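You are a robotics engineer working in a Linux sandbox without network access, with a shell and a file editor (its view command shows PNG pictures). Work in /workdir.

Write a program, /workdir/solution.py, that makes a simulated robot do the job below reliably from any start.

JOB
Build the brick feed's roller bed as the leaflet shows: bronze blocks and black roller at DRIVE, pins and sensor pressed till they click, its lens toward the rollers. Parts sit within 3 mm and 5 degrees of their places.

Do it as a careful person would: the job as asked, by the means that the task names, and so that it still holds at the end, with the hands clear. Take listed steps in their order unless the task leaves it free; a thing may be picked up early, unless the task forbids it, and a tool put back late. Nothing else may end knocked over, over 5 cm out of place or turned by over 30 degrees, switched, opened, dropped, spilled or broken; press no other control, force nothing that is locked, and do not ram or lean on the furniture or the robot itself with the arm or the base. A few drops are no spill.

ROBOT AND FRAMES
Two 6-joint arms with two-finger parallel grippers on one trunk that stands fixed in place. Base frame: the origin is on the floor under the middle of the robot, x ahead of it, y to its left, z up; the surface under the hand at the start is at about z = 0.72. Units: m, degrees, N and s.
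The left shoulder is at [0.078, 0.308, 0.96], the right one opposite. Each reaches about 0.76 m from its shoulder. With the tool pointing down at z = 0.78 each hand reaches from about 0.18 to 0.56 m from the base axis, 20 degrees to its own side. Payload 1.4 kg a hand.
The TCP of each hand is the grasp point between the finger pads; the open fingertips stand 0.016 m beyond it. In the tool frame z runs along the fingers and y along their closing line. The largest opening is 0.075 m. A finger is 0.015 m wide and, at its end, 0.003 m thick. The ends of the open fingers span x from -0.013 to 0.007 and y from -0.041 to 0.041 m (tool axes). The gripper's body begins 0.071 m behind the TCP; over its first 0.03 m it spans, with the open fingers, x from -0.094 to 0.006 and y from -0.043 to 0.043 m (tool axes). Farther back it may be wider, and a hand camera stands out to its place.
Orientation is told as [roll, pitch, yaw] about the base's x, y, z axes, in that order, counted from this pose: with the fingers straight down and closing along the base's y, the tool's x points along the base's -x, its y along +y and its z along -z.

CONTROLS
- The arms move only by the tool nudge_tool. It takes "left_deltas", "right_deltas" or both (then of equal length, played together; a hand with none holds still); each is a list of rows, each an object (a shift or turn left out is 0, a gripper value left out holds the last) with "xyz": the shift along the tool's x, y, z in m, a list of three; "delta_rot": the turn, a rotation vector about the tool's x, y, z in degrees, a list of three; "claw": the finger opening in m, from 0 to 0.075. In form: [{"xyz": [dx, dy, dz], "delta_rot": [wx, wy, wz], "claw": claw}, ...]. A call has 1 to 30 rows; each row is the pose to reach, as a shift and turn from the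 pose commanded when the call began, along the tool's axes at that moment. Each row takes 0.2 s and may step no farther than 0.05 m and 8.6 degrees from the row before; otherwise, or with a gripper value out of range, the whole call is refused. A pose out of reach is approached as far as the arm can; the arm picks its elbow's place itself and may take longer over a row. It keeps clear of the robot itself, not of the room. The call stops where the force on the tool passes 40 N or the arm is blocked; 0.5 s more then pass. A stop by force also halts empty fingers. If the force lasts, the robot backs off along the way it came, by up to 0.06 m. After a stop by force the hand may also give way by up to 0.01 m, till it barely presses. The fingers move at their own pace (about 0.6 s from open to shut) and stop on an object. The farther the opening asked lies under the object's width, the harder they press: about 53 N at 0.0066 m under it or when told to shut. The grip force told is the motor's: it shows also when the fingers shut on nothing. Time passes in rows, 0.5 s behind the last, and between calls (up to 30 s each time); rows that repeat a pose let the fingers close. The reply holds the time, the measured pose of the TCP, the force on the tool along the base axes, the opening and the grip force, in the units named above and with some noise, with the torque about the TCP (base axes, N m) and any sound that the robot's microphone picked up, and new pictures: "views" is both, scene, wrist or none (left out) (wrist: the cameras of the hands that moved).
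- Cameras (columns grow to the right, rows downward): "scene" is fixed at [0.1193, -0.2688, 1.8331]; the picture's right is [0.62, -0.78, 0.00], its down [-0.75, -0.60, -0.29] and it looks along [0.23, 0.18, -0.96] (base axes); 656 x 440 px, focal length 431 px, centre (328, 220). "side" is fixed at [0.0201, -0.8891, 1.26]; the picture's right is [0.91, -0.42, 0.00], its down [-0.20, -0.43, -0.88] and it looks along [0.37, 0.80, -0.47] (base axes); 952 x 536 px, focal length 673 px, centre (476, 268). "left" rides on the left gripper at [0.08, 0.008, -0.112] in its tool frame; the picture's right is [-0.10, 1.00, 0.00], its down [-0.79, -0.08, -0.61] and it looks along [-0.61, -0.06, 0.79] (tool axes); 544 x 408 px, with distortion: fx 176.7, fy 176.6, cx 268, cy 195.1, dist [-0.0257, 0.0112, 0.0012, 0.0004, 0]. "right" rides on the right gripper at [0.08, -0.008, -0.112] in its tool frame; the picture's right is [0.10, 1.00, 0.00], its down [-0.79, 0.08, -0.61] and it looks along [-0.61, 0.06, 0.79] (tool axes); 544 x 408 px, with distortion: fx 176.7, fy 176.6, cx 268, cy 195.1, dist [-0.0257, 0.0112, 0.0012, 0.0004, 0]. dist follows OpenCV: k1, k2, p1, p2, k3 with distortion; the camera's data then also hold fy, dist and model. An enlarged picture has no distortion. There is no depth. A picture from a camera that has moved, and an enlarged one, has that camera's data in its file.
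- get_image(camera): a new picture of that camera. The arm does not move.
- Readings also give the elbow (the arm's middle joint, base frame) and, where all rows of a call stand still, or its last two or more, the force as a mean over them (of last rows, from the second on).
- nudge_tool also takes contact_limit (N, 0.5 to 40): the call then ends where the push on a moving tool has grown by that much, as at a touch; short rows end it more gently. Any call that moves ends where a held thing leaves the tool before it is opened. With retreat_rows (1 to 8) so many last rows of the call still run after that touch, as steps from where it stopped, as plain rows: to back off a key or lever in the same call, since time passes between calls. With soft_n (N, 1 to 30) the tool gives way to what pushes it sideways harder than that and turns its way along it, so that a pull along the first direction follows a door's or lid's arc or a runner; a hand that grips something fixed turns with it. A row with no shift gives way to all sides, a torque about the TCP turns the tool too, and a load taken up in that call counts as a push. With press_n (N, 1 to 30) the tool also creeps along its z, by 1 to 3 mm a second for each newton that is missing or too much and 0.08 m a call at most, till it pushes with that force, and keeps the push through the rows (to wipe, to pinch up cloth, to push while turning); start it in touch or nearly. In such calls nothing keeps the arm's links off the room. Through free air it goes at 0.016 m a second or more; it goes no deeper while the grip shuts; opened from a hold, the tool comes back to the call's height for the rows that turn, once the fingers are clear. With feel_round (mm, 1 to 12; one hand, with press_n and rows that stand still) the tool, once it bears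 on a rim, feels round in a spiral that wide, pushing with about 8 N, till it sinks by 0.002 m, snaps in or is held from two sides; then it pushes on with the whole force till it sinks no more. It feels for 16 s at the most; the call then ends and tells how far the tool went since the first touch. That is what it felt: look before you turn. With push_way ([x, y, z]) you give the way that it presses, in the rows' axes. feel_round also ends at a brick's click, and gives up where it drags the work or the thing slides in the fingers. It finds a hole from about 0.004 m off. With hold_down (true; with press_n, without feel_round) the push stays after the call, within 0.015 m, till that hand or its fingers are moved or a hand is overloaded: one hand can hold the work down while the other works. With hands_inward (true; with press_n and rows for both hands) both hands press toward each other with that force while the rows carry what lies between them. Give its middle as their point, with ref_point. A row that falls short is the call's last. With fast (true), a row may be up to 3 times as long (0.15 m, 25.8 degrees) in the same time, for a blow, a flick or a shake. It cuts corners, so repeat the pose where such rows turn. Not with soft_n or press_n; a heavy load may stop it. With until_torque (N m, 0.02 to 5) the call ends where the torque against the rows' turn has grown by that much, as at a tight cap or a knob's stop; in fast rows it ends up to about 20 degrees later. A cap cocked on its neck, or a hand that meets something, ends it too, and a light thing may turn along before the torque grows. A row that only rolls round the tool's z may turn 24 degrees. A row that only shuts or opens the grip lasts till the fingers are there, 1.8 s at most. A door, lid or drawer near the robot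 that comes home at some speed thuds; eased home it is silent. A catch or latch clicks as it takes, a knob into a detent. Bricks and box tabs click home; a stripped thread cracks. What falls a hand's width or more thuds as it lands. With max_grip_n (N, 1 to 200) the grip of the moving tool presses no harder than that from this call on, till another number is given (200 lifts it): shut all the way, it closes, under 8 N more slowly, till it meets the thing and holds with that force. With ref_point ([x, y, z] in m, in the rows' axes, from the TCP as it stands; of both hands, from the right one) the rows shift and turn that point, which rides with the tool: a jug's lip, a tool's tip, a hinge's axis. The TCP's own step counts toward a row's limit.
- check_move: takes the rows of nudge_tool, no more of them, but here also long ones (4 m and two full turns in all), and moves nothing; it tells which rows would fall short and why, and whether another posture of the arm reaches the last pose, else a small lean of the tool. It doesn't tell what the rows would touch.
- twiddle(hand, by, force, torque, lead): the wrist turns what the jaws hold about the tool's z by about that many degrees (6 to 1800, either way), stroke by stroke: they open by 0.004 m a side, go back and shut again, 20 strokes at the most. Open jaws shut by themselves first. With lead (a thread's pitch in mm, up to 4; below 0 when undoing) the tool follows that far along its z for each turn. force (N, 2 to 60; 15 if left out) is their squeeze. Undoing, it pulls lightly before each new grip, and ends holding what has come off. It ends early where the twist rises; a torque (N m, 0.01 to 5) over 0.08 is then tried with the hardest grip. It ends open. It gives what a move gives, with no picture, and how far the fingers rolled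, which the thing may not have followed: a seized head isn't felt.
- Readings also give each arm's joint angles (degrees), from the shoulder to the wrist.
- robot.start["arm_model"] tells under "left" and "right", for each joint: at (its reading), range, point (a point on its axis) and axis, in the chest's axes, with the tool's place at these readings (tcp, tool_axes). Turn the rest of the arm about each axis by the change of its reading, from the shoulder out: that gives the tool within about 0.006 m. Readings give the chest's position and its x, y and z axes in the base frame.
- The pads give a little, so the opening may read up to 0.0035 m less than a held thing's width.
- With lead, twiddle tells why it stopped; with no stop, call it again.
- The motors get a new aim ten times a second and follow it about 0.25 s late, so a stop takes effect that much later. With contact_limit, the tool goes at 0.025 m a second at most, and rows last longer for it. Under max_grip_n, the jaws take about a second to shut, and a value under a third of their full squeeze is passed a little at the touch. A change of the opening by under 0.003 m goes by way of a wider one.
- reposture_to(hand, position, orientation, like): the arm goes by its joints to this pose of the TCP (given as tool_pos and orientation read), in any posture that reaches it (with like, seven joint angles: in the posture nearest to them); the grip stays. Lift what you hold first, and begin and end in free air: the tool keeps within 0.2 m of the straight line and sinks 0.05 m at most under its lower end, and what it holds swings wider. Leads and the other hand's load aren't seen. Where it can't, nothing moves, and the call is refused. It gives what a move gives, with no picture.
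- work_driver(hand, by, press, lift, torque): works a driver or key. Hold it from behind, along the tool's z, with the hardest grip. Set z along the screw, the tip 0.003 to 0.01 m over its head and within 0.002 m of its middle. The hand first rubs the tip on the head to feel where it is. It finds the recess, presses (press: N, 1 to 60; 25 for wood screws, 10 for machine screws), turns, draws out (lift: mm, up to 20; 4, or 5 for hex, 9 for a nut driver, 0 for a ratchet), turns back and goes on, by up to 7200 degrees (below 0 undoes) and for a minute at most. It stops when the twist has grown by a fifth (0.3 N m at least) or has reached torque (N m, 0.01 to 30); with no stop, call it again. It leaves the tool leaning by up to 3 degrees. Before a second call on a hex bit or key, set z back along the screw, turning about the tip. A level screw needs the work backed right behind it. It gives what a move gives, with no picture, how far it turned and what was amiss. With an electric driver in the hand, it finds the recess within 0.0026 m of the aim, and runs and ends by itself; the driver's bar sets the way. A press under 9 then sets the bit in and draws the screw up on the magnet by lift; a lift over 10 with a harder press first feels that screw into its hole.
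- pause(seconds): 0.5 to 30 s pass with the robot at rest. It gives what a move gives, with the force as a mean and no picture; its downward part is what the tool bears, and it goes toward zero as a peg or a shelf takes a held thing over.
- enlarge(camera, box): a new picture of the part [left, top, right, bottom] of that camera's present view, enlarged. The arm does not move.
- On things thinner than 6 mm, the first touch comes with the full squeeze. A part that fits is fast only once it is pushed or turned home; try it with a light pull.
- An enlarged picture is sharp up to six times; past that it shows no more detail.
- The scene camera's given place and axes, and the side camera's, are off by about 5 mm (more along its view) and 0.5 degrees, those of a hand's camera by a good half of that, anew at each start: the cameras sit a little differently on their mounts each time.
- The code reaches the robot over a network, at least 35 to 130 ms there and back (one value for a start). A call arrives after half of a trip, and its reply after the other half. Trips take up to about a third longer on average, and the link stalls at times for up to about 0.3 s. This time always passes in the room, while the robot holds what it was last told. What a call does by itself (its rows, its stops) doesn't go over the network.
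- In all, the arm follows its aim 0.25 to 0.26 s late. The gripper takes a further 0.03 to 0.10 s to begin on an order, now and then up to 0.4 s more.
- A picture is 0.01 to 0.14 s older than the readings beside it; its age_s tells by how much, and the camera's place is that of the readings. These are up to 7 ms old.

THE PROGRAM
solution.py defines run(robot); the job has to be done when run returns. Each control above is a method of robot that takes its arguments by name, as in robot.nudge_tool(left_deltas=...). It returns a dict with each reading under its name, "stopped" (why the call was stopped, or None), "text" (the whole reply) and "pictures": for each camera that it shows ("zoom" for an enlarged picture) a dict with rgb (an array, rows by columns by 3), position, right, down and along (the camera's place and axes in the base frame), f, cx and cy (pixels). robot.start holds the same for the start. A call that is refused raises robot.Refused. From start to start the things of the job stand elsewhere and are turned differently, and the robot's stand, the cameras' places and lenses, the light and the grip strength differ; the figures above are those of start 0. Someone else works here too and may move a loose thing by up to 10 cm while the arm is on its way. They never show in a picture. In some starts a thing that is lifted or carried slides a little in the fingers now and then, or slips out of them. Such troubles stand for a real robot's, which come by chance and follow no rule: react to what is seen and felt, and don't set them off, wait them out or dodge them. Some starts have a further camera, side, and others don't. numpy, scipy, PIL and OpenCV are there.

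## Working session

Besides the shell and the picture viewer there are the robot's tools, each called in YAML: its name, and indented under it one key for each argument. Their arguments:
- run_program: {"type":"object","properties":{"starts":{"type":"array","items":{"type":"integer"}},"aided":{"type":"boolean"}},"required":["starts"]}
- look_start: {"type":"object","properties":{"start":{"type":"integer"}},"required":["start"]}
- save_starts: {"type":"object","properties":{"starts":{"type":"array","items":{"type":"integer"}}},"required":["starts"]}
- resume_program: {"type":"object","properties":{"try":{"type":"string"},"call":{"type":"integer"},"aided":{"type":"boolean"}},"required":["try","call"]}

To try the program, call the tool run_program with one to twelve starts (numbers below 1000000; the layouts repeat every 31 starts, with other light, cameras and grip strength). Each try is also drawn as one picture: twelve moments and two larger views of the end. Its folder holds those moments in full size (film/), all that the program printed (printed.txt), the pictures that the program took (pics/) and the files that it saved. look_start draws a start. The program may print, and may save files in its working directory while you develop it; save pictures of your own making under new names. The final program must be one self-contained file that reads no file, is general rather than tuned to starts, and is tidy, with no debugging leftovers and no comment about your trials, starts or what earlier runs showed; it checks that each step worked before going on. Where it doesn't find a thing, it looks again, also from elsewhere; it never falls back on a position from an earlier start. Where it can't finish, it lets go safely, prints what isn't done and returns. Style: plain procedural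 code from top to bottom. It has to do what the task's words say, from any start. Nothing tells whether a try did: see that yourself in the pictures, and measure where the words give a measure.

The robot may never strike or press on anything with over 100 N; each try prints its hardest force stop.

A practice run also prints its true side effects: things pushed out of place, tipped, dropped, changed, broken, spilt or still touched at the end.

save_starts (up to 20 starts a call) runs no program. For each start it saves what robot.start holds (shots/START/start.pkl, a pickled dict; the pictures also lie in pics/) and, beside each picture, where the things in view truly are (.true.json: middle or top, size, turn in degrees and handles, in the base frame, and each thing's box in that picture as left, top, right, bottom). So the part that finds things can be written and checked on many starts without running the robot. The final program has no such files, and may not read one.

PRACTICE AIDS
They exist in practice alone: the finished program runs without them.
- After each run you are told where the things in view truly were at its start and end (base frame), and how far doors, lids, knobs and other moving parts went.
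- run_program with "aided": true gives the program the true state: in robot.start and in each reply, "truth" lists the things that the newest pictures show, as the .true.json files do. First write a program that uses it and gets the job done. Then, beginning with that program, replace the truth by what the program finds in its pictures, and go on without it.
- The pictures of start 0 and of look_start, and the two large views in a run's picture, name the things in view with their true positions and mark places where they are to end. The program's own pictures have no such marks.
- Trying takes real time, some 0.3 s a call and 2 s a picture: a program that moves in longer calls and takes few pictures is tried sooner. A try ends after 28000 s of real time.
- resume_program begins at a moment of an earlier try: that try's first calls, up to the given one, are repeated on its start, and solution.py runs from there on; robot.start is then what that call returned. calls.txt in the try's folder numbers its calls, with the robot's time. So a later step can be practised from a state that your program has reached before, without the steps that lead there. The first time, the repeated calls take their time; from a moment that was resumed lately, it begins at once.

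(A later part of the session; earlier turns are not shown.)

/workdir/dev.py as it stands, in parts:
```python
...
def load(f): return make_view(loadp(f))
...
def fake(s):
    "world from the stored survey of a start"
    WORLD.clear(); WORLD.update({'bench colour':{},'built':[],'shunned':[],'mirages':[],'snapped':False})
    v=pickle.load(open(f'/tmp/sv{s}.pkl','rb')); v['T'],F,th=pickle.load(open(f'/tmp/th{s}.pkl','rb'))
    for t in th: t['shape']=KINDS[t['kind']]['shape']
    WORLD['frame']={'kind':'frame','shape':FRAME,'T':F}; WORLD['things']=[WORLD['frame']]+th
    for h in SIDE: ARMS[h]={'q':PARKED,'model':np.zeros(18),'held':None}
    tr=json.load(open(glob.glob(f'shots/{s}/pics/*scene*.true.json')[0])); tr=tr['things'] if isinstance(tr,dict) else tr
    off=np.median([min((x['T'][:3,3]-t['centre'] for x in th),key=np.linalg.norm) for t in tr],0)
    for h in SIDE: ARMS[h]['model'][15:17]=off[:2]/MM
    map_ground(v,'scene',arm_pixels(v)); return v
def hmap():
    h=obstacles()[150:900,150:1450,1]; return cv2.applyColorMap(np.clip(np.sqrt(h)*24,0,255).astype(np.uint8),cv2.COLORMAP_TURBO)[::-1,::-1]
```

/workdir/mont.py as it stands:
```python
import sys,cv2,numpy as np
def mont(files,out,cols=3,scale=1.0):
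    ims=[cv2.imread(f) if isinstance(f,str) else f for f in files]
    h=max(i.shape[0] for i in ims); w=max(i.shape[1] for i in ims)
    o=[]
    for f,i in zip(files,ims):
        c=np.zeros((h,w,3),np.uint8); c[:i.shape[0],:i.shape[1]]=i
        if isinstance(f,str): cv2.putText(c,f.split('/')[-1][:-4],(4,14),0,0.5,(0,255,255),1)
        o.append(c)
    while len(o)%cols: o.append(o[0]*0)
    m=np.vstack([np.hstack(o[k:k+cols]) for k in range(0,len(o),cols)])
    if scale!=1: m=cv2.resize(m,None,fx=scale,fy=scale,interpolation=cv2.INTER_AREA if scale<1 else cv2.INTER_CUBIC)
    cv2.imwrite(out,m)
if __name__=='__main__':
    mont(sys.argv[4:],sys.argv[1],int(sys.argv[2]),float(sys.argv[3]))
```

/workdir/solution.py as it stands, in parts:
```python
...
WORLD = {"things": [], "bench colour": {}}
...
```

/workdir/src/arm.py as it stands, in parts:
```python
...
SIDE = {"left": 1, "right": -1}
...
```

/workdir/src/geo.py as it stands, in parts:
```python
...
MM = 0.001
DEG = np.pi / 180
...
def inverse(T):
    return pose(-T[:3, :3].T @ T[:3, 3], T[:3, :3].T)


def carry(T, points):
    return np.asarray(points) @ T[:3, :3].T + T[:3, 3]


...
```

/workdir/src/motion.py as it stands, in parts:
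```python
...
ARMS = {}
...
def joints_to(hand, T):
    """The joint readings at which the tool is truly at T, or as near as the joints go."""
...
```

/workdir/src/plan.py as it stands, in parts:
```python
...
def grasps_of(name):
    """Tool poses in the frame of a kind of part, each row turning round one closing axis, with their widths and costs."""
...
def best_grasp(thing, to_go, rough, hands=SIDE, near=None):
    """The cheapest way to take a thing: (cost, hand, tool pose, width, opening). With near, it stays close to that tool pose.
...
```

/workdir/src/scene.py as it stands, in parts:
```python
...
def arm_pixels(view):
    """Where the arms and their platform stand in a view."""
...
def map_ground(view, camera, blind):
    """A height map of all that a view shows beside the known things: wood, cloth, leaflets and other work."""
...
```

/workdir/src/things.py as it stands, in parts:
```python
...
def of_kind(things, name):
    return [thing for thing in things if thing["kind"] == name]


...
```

```bash
cd /workdir && export OMP_NUM_THREADS=1 && python - <<'E'
s=open('dev.py').read()
s=s.replace("    map_ground(v,'scene',arm_pixels(v)); return v","""    tr=json.load(open(glob.glob(f'shots/{s}/pics/*scene*.true.json')[0])); tr=tr['things'] if isinstance(tr,dict) else tr
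    off=np.median([min((x['T'][:3,3]-t['centre'] for x in th),key=np.linalg.norm) for t in tr],0)
    for h in SIDE: ARMS[h]['model'][15:17]=off[:2]/MM
    map_ground(v,'scene',arm_pixels(v)); return v""")
open('dev.py','w').write(s)
E
cat > q8.py <<'E'
exec(open('dev.py').read())
ims=[]
for s in (0,1,4,8,11):
    fake(s); bl=of_kind(WORLD['things'],'nylon block'); t=max(bl,key=lambda t:t['T'][0,3])
    WORLD['things']=[x for x in WORLD['things'] if 'block' not in x['kind'] or x is t]
    g,w,own=grasps_of('nylon block'); t0=time.time()
    c,h,tool,w,o=best_grasp(t,np.zeros((2,len(g))),True); G=inverse(t['T'])@tool
    print(s,'%.2f'%c,h,'tip in block',carry(G,(0,0,.016))*1000,'y axis',G[:3,1],'w',w,o,'lean',np.arccos(-tool[2,2])/DEG,'cant',np.arcsin(tool[2,1])/DEG,'q',joints_to(h,tool),'%.0fs'%(time.time()-t0))
    ims.append(hmap()[:330,250:750].copy())
mont(ims,'pics/a.png',3)
E
python q8.py
```

```text
0 2.13 left tip in block [-4.6   1.96  2.38] y axis [-0.19 -0.91  0.37] w 18.5 43.9 lean 58.13766729121125 cant 22.40740449614594 q [ 18.21  88.59  29.47   4.22  81.37 -32.08] 0s
1 2.36 left tip in block [1.47 2.19 4.62] y axis [ 0.96 -0.2  -0.21] w 30.0 48.5 lean 56.213296111458206 cant -12.447095933447782 q [ 1.47 81.75 40.97  1.35 83.02 10.33] 0s
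4 2.16 left tip in block [-3.05 -4.37  5.16] y axis [ 0.91 -0.19  0.37] w 30.0 55.4 lean 58.36777664905044 cant 22.181983661623576 q [ 14.56  88.02  30.25   3.36  90.4  -26.08] 0s
8 2.09 left tip in block [-2.08 -4.91  5.15] y axis [ 0.93 -0.    0.37] w 30.0 55.4 lean 58.54012954438509 cant 22.386858722414 q [ 12.88  89.87  26.46   5.48  81.97 -31.47] 0s
11 inf left tip in block [-0.  0. 15.] y axis [ 1.  0. -0.] w 30.0 36.0 lean 179.64198224516664 cant 0.35212384916800454 q [  4.42 109.    21.    85.    89.8   45.56] 0s
```

View /workdir/pics/a.png

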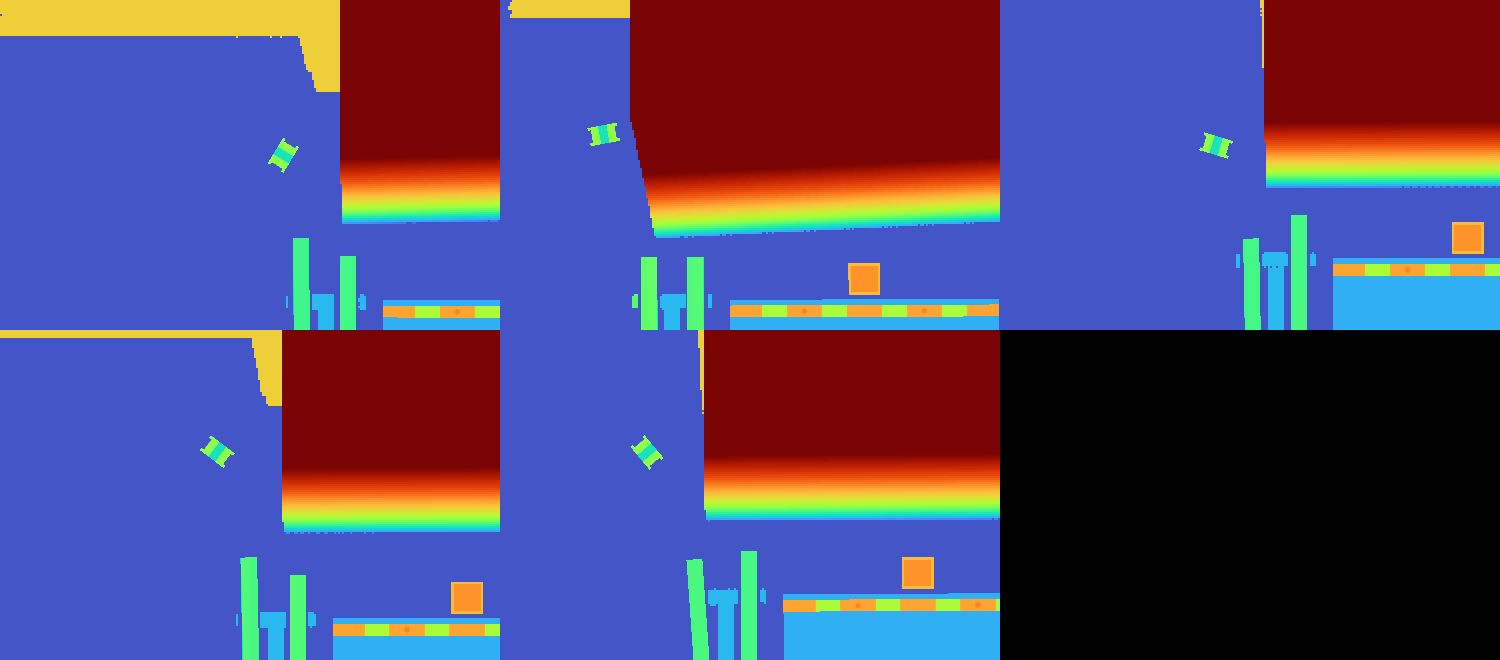

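```bash
cd /workdir; wc -l src/*.py; cat b.sh; cat src/hooks.py; ls runs | tail -5
```

```text
   56 src/arm.py
  133 src/geo.py
   60 src/hooks.py
  379 src/job.py
  240 src/motion.py
  203 src/plan.py
   70 src/room.py
  126 src/scene.py
  202 src/see.py
  229 src/survey.py
  101 src/things.py
 1799 total
#!/bin/sh
# b.sh [state file|-] [extra.py] : development build
cd /workdir; cat src/geo.py src/see.py src/arm.py src/things.py src/survey.py src/room.py src/motion.py src/scene.py src/plan.py src/job.py $2 src/hooks.py > solution.py
if [ -f "$1" ]; then echo "RESUME='$(base64 -w0 $1)'; RESUME_CALL=$(basename $1 .z | tr -d a-z)" >> solution.py; else echo "RESUME=None" >> solution.py; fi
python -m py_compile solution.py


# ---- development hooks (not part of the final program)
import time as _time, traceback as _tb, pickle as _pickle, os as _os
_LOG = open('log.txt', 'w', buffering=1); _N = {'call': 0, 'pic': 0, 't0': _time.time()}
np.set_printoptions(suppress=True, linewidth=220, precision=1)
def _f(x):
    if isinstance(x, np.ndarray) and x.shape == (4, 4): return str(pose_twist(x) / np.r_[[MM] * 3, [DEG] * 3])
    return '%.2f' % x if isinstance(x, (float, np.floating)) else str(x)
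def log(*a): print(_N['call'], *map(_f, a), file=_LOG)
def note(what, D, T=None):
    if T is not None: R = pose(axes=T[:3, :3]); D = R @ D @ inverse(R)
    log(what, D)
class _Proxy:
    def __init__(s, r): s.r = r; s.start = r.start; s.Refused = r.Refused
    def __getattr__(s, name):
        def call(**k):
            r = getattr(s.r, name)(**k); _N['call'] += 1
            if 'truth' in r: _N['truth'] = r['truth']
            if name != 'enlarge':
                h = k.get('hand') or ('left' if 'left_deltas' in k else 'right')
                o = {a: b for a, b in k.items() if 'deltas' not in a and a not in ('position', 'orientation', 'like', 'hand')}
                if o or r.get('stopped') or any(w in r['text'] for w in ('click', 'thud', 'crack', 'sound', 'heard')):
                    log('  >', name, h[0], o, 'F', np.array(r[h + '_force']), 'w', 1000 * r[h + '_width'], 'g', r[h + '_grip_force'], 'STOP' if r['stopped'] else '',
                        ' | '.join(l for l in r['text'].split('\n') if not l.startswith(('left_', 'right_', 'chest', 'truth', '- ', 'time', 'left joints', 'right joints')))[:420])
                _RAW.append((_N['call'], name, k, {a: b for a, b in r.items() if a not in ('pictures', 'truth')}, {g: (ARMS[g].get('aim'), ARMS[g]['droop'].copy()) for g in ARMS}))
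            return r
        return call
_RAW = []
def _draw(view, shape, T, others, im, col):
    for u in outline(view, shape, T, others, 900)['uv']:
        x, y = np.round(u).astype(int); im[y, x] = col
_locate = locate
def locate(view, shape, T, spread, others=(), rounds=2):
    out = _locate(view, shape, T, spread, others, rounds)
    if view['rgb'].shape[1] == 544 and 400 < view['rgb'].shape[0] < 415:
        name = next((k for k in KINDS if KINDS[k]['shape'] is shape), 'frame' if shape is FRAME else 'tips').split()[-1]
        im = (255 * (view['rgb'][:, :, ::-1] / 255.) ** 0.75).astype(np.uint8); _draw(view, shape, out[0], others, im, (255, 0, 255))
        _N['pic'] += 1; cv2.imwrite('o%04d_%d_%s.jpg' % (_N['call'], _N['pic'] % 10, name), im, [cv2.IMWRITE_JPEG_QUALITY, 93])
        R = pose(axes=T[:3, :3]); log('  see', name, out[2], R @ inverse(T) @ out[0] @ inverse(R))
        _SEEN.append((_N['call'], name, {k: v for k, v in view.items() if k not in ('memo', 'rgb')}, T, spread, [({k: s[k] for k in ('planes', 'first', 'middle', 'radius', 'pieces')}, t) for s, t in others if np.linalg.norm(t[:3, 3] - T[:3, 3]) < 0.22 + s['radius']], out))
    return out
_SEEN = []
def checkpoint():
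    W = dict(WORLD, things=[{k: v for k, v in t.items() if k != 'shape'} for t in WORLD['things']]); W.pop('frame')
    import zlib; open('state%d.z' % _N['call'], 'wb').write(zlib.compress(_pickle.dumps((W, {h: dict(a, lens=dict(a['lens'], memo={}, rgb=a['lens']['rgb'] * 0)) for h, a in ARMS.items()}, _N['scene'])), 1)); log('checkpoint')
def resume():
    if not RESUME: return False
    import zlib, base64; W, A, _N['scene'] = _pickle.loads(zlib.decompress(base64.b64decode(RESUME))); WORLD.update(W); ARMS.update(A)
    for t in WORLD['things']: t['shape'] = FRAME if t['kind'] == 'frame' else KINDS[t['kind']]['shape']
    WORLD['frame'] = WORLD['things'][0]; _N['proxy'].start = dict(_N['proxy'].start, pictures={'scene': _N['scene']}); _N['call'] = RESUME_CALL
    return True
_run = run
def run(robot):
    _N['proxy'] = _Proxy(robot)
    if not RESUME: _N['scene'] = dict(robot.start['pictures']['scene']); _N['scene']['rgb'] = _N['scene']['rgb'] * 0
    try: _run(_N['proxy'])
    except BaseException: log(_tb.format_exc()); print('crash')
    log('end', _time.time() - _N['t0']); _pickle.dump((_RAW, _SEEN, WORLD.get('frame', {}).get('T')), open('raw.pkl', 'wb'))
def dev_steps(steps): return DEV_STEPS(steps) if 'DEV_STEPS' in globals() else steps
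014_start17
014_start18
014_start19
014_start3
014_start6
```

```bash
cd /workdir; cat src/geo.py src/see.py src/arm.py
```

```text
import itertools

import cv2
import numpy as np
from scipy.spatial import ConvexHull
from scipy.spatial.transform import Rotation

MM = 0.001
DEG = np.pi / 180
EX, EY, EZ = np.eye(3)


# ------------------------------------------------------------------ poses

def pose(position=(0, 0, 0), axes=np.eye(3)):
    T = np.eye(4)
    T[:3, :3], T[:3, 3] = axes, position
    return T


def turn(axis, degrees):
    return pose(axes=Rotation.from_rotvec(np.asarray(axis, float) * degrees * DEG).as_matrix())


def shift(x=0.0, y=0.0, z=0.0):
    """A shift given in millimetres."""
    return pose(np.array([x, y, z], float) * MM)


def inverse(T):
    return pose(-T[:3, :3].T @ T[:3, 3], T[:3, :3].T)


def carry(T, points):
    return np.asarray(points) @ T[:3, :3].T + T[:3, 3]


def twist_pose(twist):
    return pose(twist[:3], Rotation.from_rotvec(twist[3:]).as_matrix())


def pose_twist(T):
    return np.r_[T[:3, 3], Rotation.from_matrix(T[:3, :3]).as_rotvec()]


def unit(v):
    return v / (np.linalg.norm(v, axis=-1, keepdims=True) + 1e-12)


# ------------------------------------------------------------------ shapes (in millimetres)

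def box(x, y, z):
    return np.array(list(itertools.product(x, y, z)), float)


def rod(profile, axis=2, at=(0, 0, 0), sides=24):
    """A turned piece from (place along the axis, radius) pairs."""
    a = np.arange(sides) * 2 * np.pi / sides
    points = np.vstack([np.c_[r * np.cos(a), r * np.sin(a), np.full(sides, h)] for h, r in profile])
    return np.roll(points, axis + 1, axis=1) + at


def ring(x, y, z, radius, sides=12):
    a = np.arange(sides + 1) * 2 * np.pi / sides
    return np.c_[x + radius * np.cos(a), y + radius * np.sin(a), np.full(sides + 1, z)]


def depth_in(shape, points):
    """Distance of points from each convex piece of a shape; below zero inside."""
    return np.maximum.reduceat(points @ shape["planes"][:, :3].T + shape["planes"][:, 3], shape["first"], axis=1)


def make_shape(pieces, lines=(), step=2.0, edges=True):
    """Convex pieces and drawn lines, with sample points along every edge that can show."""
    planes, first, rows = [], [], []
    for piece in pieces:
        hull = ConvexHull(piece * MM)
        first.append(sum(map(len, planes)))
        planes.append(hull.equations[np.unique(np.round(hull.equations, 5), axis=0, return_index=True)[1]])
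        for face, others in enumerate(hull.neighbors if edges else ()):
            for corner, other in enumerate(others):
                n1, n2 = hull.equations[face, :3], hull.equations[other, :3]
                if other > face and n1 @ n2 < 0.9999:
                    rows.append((*hull.points[np.delete(hull.simplices[face], corner)], n1, n2, False))
    for line in lines:
        rows += [(a * MM, b * MM, EZ, EZ, True) for a, b in zip(line[:-1], line[1:])]
    shape = {"planes": np.vstack(planes), "first": np.array(first), "pieces": [p * MM for p in pieces]}
    corners = np.vstack(shape["pieces"])
    shape["middle"] = (corners.min(0) + corners.max(0)) / 2
    shape["radius"] = np.linalg.norm(corners - shape["middle"], axis=1).max()
    if not edges:
        return shape
    samples = []
    for a, b, n1, n2, drawn in rows:
        count = max(1, int(np.linalg.norm(b - a) / (step * MM)))
        samples += [np.r_[a + (b - a) * (k + 0.5) / count, unit(b - a), n1, n2, drawn] for k in range(count)]
    s = np.array(samples)
    points, tangent, n1, n2, drawn = s[:, :3], s[:, 3:6], s[:, 6:9], s[:, 9:12], s[:, 12] > 0
    rounded = (n1 * n2).sum(1) > np.cos(33 * DEG)
    across = np.cross(tangent, n1)
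    filled = sum(depth_in(shape, points + 0.2 * MM * (np.cos(a) * n1 + np.sin(a) * across)).min(1) < 0
                 for a in (np.arange(16) + 0.31) * np.pi / 8)
    keep = drawn | np.where(rounded, filled <= 8, (filled != 8) & (filled < 15))
    shape.update(points=points[keep], tangent=tangent[keep], n1=n1[keep], n2=n2[keep], rounded=(rounded & ~drawn)[keep])
    return shape


def joined(things, origin):
    """One shape, told at the pose origin, from several (shape, pose) things."""
    placed = [(shape, inverse(origin) @ T) for shape, T in things]
    whole = make_shape([carry(T, piece) / MM for shape, T in placed for piece in shape["pieces"]], edges=False)
    whole.update({key: np.vstack([shape[key] @ T[:3, :3].T for shape, T in placed]) for key in ("tangent", "n1", "n2")})
    return dict(whole, points=np.vstack([carry(T, shape["points"]) for shape, T in placed]), rounded=np.hstack([shape["rounded"] for shape, _ in placed]))


def hidden(eye, points, things):
    """Which points one of the (shape, pose) things hides from the eye."""
    out = np.zeros(len(points), bool)
    for shape, T in things:
        back = inverse(T)
        e, p = carry(back, eye), carry(back, points)
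        way = unit(e - p)
        to_middle = shape["middle"] - p
        near = np.flatnonzero(~out & (np.linalg.norm(np.cross(to_middle, way), axis=1) < shape["radius"]))
        if not len(near):
            continue
        normal, offset = shape["planes"][:, :3], shape["planes"][:, 3] + 0.05 * MM
        gap, rate = (p[near] + 0.4 * MM * way[near]) @ normal.T + offset, (e - p[near]) @ normal.T
        t = -gap / np.where(np.abs(rate) < 1e-12, 1e-12, rate)
        enter = np.maximum.reduceat(np.where(rate < 0, t, 0), shape["first"], axis=1)
        leave = np.minimum.reduceat(np.where(rate >= 0, t, 1), shape["first"], axis=1)
        out[near] = (np.maximum(enter, 0) < np.minimum(leave, 1)).any(1)
    return out


# ------------------------------------------------------------------ pictures

def camera_pose(picture):
    u, _, vt = np.linalg.svd(np.c_[picture["right"], picture["down"], picture["along"]])
    return pose(picture["position"], u @ vt)


def make_view(picture, T=None):
    """A picture with the pose T that its camera is believed to have."""
    return {"rgb": picture["rgb"], "T": camera_pose(picture) if T is None else T, "dist": picture.get("dist"),
            "f": np.array([picture["f"], picture.get("fy", picture["f"])]),
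            "c": np.array([picture["cx"], picture["cy"]]) - 0.5, "memo": {}}


def project(view, points):
    q = carry(inverse(view["T"]), points)
    xy = q[..., :2] / np.maximum(q[..., 2:], 1e-3)
    if view["dist"] is not None:
        k1, k2, p1, p2 = view["dist"][:4]
        x, y = np.moveaxis(np.clip(xy, -3, 3), -1, 0)
        r2 = x * x + y * y
        radial = 1 + k1 * r2 + k2 * r2 * r2
        xy = np.stack([x * radial + 2 * p1 * x * y + p2 * (r2 + 2 * x * x),
                       y * radial + p1 * (r2 + 2 * y * y) + 2 * p2 * x * y], -1)
    return xy * view["f"] + view["c"]


def on_level(view, pixels, z):
    """Where the rays through pixels of an undistorted view meet the level z."""
    xy = (np.asarray(pixels, float) - view["c"]) / view["f"]
    rays = np.concatenate([xy, np.ones_like(xy[..., :1])], -1) @ view["T"][:3, :3].T
    return view["T"][:3, 3] + rays * (z - view["T"][2, 3]) / rays[..., 2:]


def in_view(view, uv, margin=3):
    h, w = view["rgb"].shape[:2]
    return (uv[..., 0] > margin) & (uv[..., 0] < w - 1 - margin) & (uv[..., 1] > margin) & (uv[..., 1] < h - 1 - margin)


def sample(image, uv):
    uv = uv.astype(np.float32)
    return cv2.remap(image, uv[..., 0], uv[..., 1], cv2.INTER_LINEAR, borderMode=cv2.BORDER_REPLICATE)


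def tones(view):
    """The picture on a scale where dark and bright edges weigh alike."""
    if "tones" not in view["memo"]:
        view["memo"]["tones"] = 100 * np.log(cv2.GaussianBlur(view["rgb"].astype(np.float32), (0, 0), 0.7) + 60)
    return view["memo"]["tones"]


def edge_distances(view):
    """For each of 12 directions, how far each pixel is from an edge that runs that way."""
    if "edges" not in view["memo"]:
        image = tones(view)
        gx, gy = cv2.Sobel(image, cv2.CV_32F, 1, 0) / 8, cv2.Sobel(image, cv2.CV_32F, 0, 1) / 8
        angle = 0.5 * np.arctan2(2 * (gx * gy).mean(2), (gx * gx - gy * gy).mean(2))
        size = np.sqrt((gx * gx + gy * gy).mean(2))
        floor = max(1.2, 2.6 * np.median(size))
        thin = cv2.Canny((50 * size * np.cos(angle)).astype(np.int16), (50 * size * np.sin(angle)).astype(np.int16),
                         50 * floor, 75 * floor, L2gradient=True) > 0
        maps = [cv2.distanceTransform((~(thin & (np.abs(np.sin(angle - k * np.pi / 12)) < 0.29))).astype(np.uint8),
                                      cv2.DIST_L2, 3) for k in range(12)]
        view["memo"]["edges"] = np.minimum(np.array(maps), 100)
        view["memo"]["floor"] = floor
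    return view["memo"]["edges"]


def outline(view, shape, T, others, most=600):
    """The visible edge points of a shape at T: their indices, pixels, picture normals and pixel motion per twist."""
    eye = view["T"][:3, 3]
    to_eye = carry(inverse(T), eye) - shape["points"]
    show = ~shape["rounded"] | ((to_eye * shape["n1"]).sum(1) * (to_eye * shape["n2"]).sum(1) < 0)
    show &= np.abs((unit(to_eye) * shape["tangent"]).sum(1)) < 0.97
    world = carry(T, shape["points"])
    show &= in_view(view, project(view, world)) & ((world - eye) @ view["T"][:3, 2] > 0.02)
    index = np.flatnonzero(show)
    if len(index) > 3 * most:
        index = np.sort(np.random.default_rng(0).choice(index, 3 * most, replace=False))
    index = index[~hidden(eye, world[index], [(shape, T)] + list(others))]
    index = index[np.linspace(0, len(index) - 1, min(most, len(index))).astype(int)]
    local, world = shape["points"][index], world[index]
    uv = project(view, world)
    slope = np.stack([(project(view, world + 1e-4 * axis) - uv) / 1e-4 for axis in T[:3, :3].T], -1)
    along = unit(np.einsum("nij,nj->ni", slope, shape["tangent"][index]))
    return {"index": index, "uv": uv, "normal": np.c_[-along[:, 1], along[:, 0]], "local": local,
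            "motion": np.concatenate([slope, np.cross(local[:, None, :], slope)], 2)}


def edge_offsets(view, line, reach):
    """Offsets and strengths of the edges found along each normal of an outline."""
    edge_distances(view)
    steps = np.arange(-reach - 1, reach + 1.1, 0.5)
    normal = line["normal"]
    grid = line["uv"][:, None, :] + steps[None, :, None] * normal[:, None, :]
    along = np.c_[normal[:, 1], -normal[:, 0]][:, None, :]
    profile = sum(sample(tones(view), grid + k * along) for k in (-1.0, 0.0, 1.0)) / 3
    size = np.sqrt(((profile[:, 2:] - profile[:, :-2]) ** 2).mean(2))
    a, b, c = size[:, :-2], size[:, 1:-1], size[:, 2:]
    peak = (b >= a) & (b > c) & (b > view["memo"]["floor"])
    offset = steps[2:-2] + 0.25 * (a - c) / np.minimum(a - 2 * b + c, -1e-6) * peak
    return offset, peak * b / (b + 4)


def search_pose(view, shape, T, spread, others, rng, count=1500):
    """A coarse search round T, among twists of covariance spread, for the pose whose edges lie on the picture's."""
    maps = edge_distances(view)
    line = outline(view, shape, T, others, 260)
    if len(line["uv"]) < 12:
        return T
    root = np.linalg.cholesky(spread + 1e-14 * np.eye(6))
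    way = np.round(np.arctan2(line["normal"][:, 1], line["normal"][:, 0]) / (np.pi / 12)).astype(int) % 12
    reach = np.einsum("nij,jk->nik", line["motion"], root)
    size = np.sqrt((reach ** 2).sum((1, 2)).mean())
    h, w = maps.shape[1:]
    tries = rng.normal(size=(count, 6)) * 1.2
    tries[0] = 0
    metric = np.einsum("nij,nik->jk", reach, reach) / len(reach)
    values, axes = np.linalg.eigh(metric)
    width = max(size / 3, 1.5)
    while True:
        twists = tries @ root.T
        moved = line["local"] @ Rotation.from_rotvec(twists[:, 3:]).as_matrix().transpose(0, 2, 1) + twists[:, None, :3]
        uv = np.round(project(view, carry(T, moved))).astype(int)
        gap = maps[way, np.clip(uv[..., 1], 0, h - 1), np.clip(uv[..., 0], 0, w - 1)]
        score = (in_view(view, uv, 0) / (1 + (gap / width) ** 2)).mean(1) - 0.003 * (tries ** 2).sum(1)
        order = np.argsort(-score)
        if width <= 1.5:
            return T @ twist_pose(twists[order[0]])
        best = tries[order[:count // 25]]
        width = max(width * 0.7, 1.49)
        jitter = rng.normal(size=(count, 6)) * np.minimum(0.45, 0.8 * width / np.sqrt(np.maximum(values, 1e-9))) @ axes.T
        jitter[:len(best)] = 0
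        tries = np.tile(best, (25, 1)) + jitter


def refine_pose(views, shape, T, centre, spread, others, widths=(2.5, 1.5, 1.0, 0.7)):
    """Pulls the edges of a shape onto those of the views. Gives the pose, its covariance and the share of edges met."""
    prior = np.linalg.inv(spread + 1e-14 * np.eye(6))
    share, cover = 0.0, spread
    for width in widths:
        lines = [(view, outline(view, shape, T, others)) for view in views]
        lines = [(view, line) for view, line in lines if len(line["uv"]) > 5]
        if not lines:
            return T, spread, 0.0
        J = np.vstack([np.einsum("ni,nij->nj", line["normal"], line["motion"]) for _, line in lines])
        offset, strength = map(np.vstack, zip(*[edge_offsets(view, line, int(3 * width) + 1) for view, line in lines]))
        back, step = pose_twist(inverse(T) @ centre), np.zeros(6)
        for _ in range(6):
            weight = strength * np.exp(-0.5 * ((offset - (J @ step)[:, None]) / width) ** 2)
            total = weight.sum(1)
            aim = (weight * offset).sum(1) / (total + 1e-9)
            trust = total / (total + 0.15) / width ** 2 * min(0.5, 40 / len(J) ** 0.85)
            cover = np.linalg.inv(J.T @ (J * trust[:, None]) + prior)
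            step = cover @ (J.T @ (trust * aim) + prior @ back)
        T = T @ twist_pose(step)
        share = float((total > 0.15).mean())
    return T, cover, share


def locate(view, shape, T, spread, others=(), rounds=2):
    """The pose of a shape that is expected at T, as the best of a few searches."""
    found = [refine_pose([view], shape, T, T, spread, others)]
    for seed in range(rounds):
        start = search_pose(view, shape, T, spread, others, np.random.default_rng(seed))
        found.append(refine_pose([view], shape, start, T, spread, others))
    prior = np.linalg.inv(spread + 1e-14 * np.eye(6))
    away = [pose_twist(inverse(T) @ f[0]) for f in found]
    return found[int(np.argmax([f[2] - 0.002 * a @ prior @ a for f, a in zip(found, away)]))]


def spread_of(mm, degrees):
    return np.diag(np.r_[np.broadcast_to(mm, 3) * MM, np.broadcast_to(degrees, 3) * DEG] ** 2)


def spread_in(spread, source, target):
    """A covariance of twists at the pose source, told at the pose target."""
    T = inverse(target) @ source
    R = T[:3, :3]
    A = np.block([[R, np.cross(T[:3, 3], R.T).T], [np.zeros((3, 3)), R]])
    return A @ spread @ A.T


def stitch(tiles):
    """One view from enlarged pictures of a camera that stood still."""
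    views = [make_view(tile) for tile in tiles]
    T, f = views[0]["T"], views[0]["f"]
    maps = [np.diag([*f, 1]) @ T[:3, :3].T @ v["T"][:3, :3] @ np.linalg.inv([[v["f"][0], 0, v["c"][0]], [0, v["f"][1], v["c"][1]], [0, 0, 1]])
            for v in views]
    h, w = views[0]["rgb"].shape[:2]
    corners = np.vstack([cv2.perspectiveTransform(np.float64([[(0, 0), (w - 1, h - 1)]]), H)[0] for H in maps])
    low = corners.min(0)
    size = tuple(np.ceil(corners.max(0) - low).astype(int))
    inside = np.pad(np.ones((h - 4, w - 4), np.float32), 2)
    total, weight = 0.0, 1e-6
    for v, H in zip(views, maps):
        H = np.array([[1, 0, -low[0]], [0, 1, -low[1]], [0, 0, 1]]) @ H
        share = cv2.warpPerspective(inside, H, size)[..., None]
        total, weight = total + share * cv2.warpPerspective(v["rgb"], H, size, flags=cv2.INTER_CUBIC), weight + share
    return {"rgb": np.round(total / weight).astype(np.uint8), "T": T, "f": f, "c": -low, "dist": None, "memo": {}}


# ------------------------------------------------------------------ the arms' geometry (joint angles in degrees)

SIDE = {"left": 1, "right": -1}
DOWN = np.diag([-1.0, 1.0, -1.0])
LOWEST = np.array([-100, -60, 14, -86, 8, -114])
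HIGHEST = np.array([100, 110, 165, 86, 172, 114])
UPPER_ARM, FOREARM = 0.264, np.hypot(0.245, 0.06)


def chain(hand, q):
    """The tool's pose, the Jacobian per degree and the weight's torque on each joint."""
    s = SIDE[hand]
    points = np.c_[[0.06, 0.08, 0.08, 0.325, 0.325, 0.325], np.full(6, 0.3 * s), [0.92, 0.96, 1.224, 1.284, 1.21, 1.17]]
    axes = np.array([-s * EZ, EY, EY, EY, s * EX, s * EZ])
    T = np.eye(4)
    for k, angle in enumerate(q - np.array([0, 0, 90, 90, 90, 0])):
        step = pose(points[k]) @ turn(axes[k], angle) @ pose(-points[k])
        points[k], axes[k], T = carry(T, points[k]), T[:3, :3] @ axes[k], T @ step
    T = T @ pose((0.281, 0.3 * s, 1.0437), DOWN)
    masses = [(1, points[1:3].mean(0), 1.2), (2, points[2:4].mean(0), 1.0), (3, points[4], 0.45), (5, carry(T, (-0.04, 0, -0.1)), 0.9)]
    weight = [sum(np.cross(c - points[j], -9.8 * m * EZ) @ axes[j] for k, c, m in masses if k >= j) for j in range(6)]
    return T, np.vstack([np.cross(axes, T[:3, 3] - points).T, axes.T]) * DEG, np.array(weight)


def joints_for(hand, T):
    """The joint angles for one or many tool poses, and how much longer the arm could stretch."""
    s = SIDE[hand]
    x, z = T[..., :3, 0], T[..., :3, 2]
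    w = T[..., :3, 3] - 0.1663 * z - 0.044 * x - (0.06, 0.3 * s, 0.96)
    swing = np.arctan2(w[..., 1], w[..., 0])
    out = np.stack([np.cos(swing), np.sin(swing), 0 * swing], -1)
    aside = np.arcsin(np.clip(np.cross(out, z)[..., 2], -1, 1))
    pitch = np.arctan2((z * out).sum(-1), z[..., 2]) % (2 * np.pi)
    r, h = (w * out).sum(-1) - 0.02 - 0.074 * np.sin(pitch), w[..., 2] - 0.074 * np.cos(pitch)
    span = np.hypot(r, h)
    bend = np.arccos(np.clip((span ** 2 - UPPER_ARM ** 2 - FOREARM ** 2) / (2 * UPPER_ARM * FOREARM), -1, 1))
    shoulder = np.arctan2(r, h) - np.arctan2(FOREARM * np.sin(bend), UPPER_ARM + FOREARM * np.cos(bend))
    elbow = bend + np.arctan2(0.06, 0.245)
    x0 = np.cos(pitch)[..., None] * out - np.sin(pitch)[..., None] * EZ
    roll = np.arctan2((x * np.cross(z, x0)).sum(-1), (x * x0).sum(-1))
    q = np.stack([-s * swing, shoulder, elbow, pitch - shoulder - elbow, np.pi / 2 + s * aside, -s * roll], -1)
    return q / DEG, UPPER_ARM + FOREARM - span


def read_pose(reading, hand):
    return pose(reading[hand + "_tool_pos"], Rotation.from_euler("xyz", reading[hand + "_orientation"], degrees=True).as_matrix() @ DOWN)


def read_joints(reading, hand):
    """The joint readings, with their rounding evened out by the finer reading of the tool's place."""
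    q = np.delete(reading[hand + "_joint angles"], 2)
    T, J, _ = chain(hand, q)
    J = J[:3] / MM
    return q + J.T @ np.linalg.solve(J @ J.T + 4 * np.eye(3), (reading[hand + "_tool_pos"] - T[:3, 3]) / MM)
```

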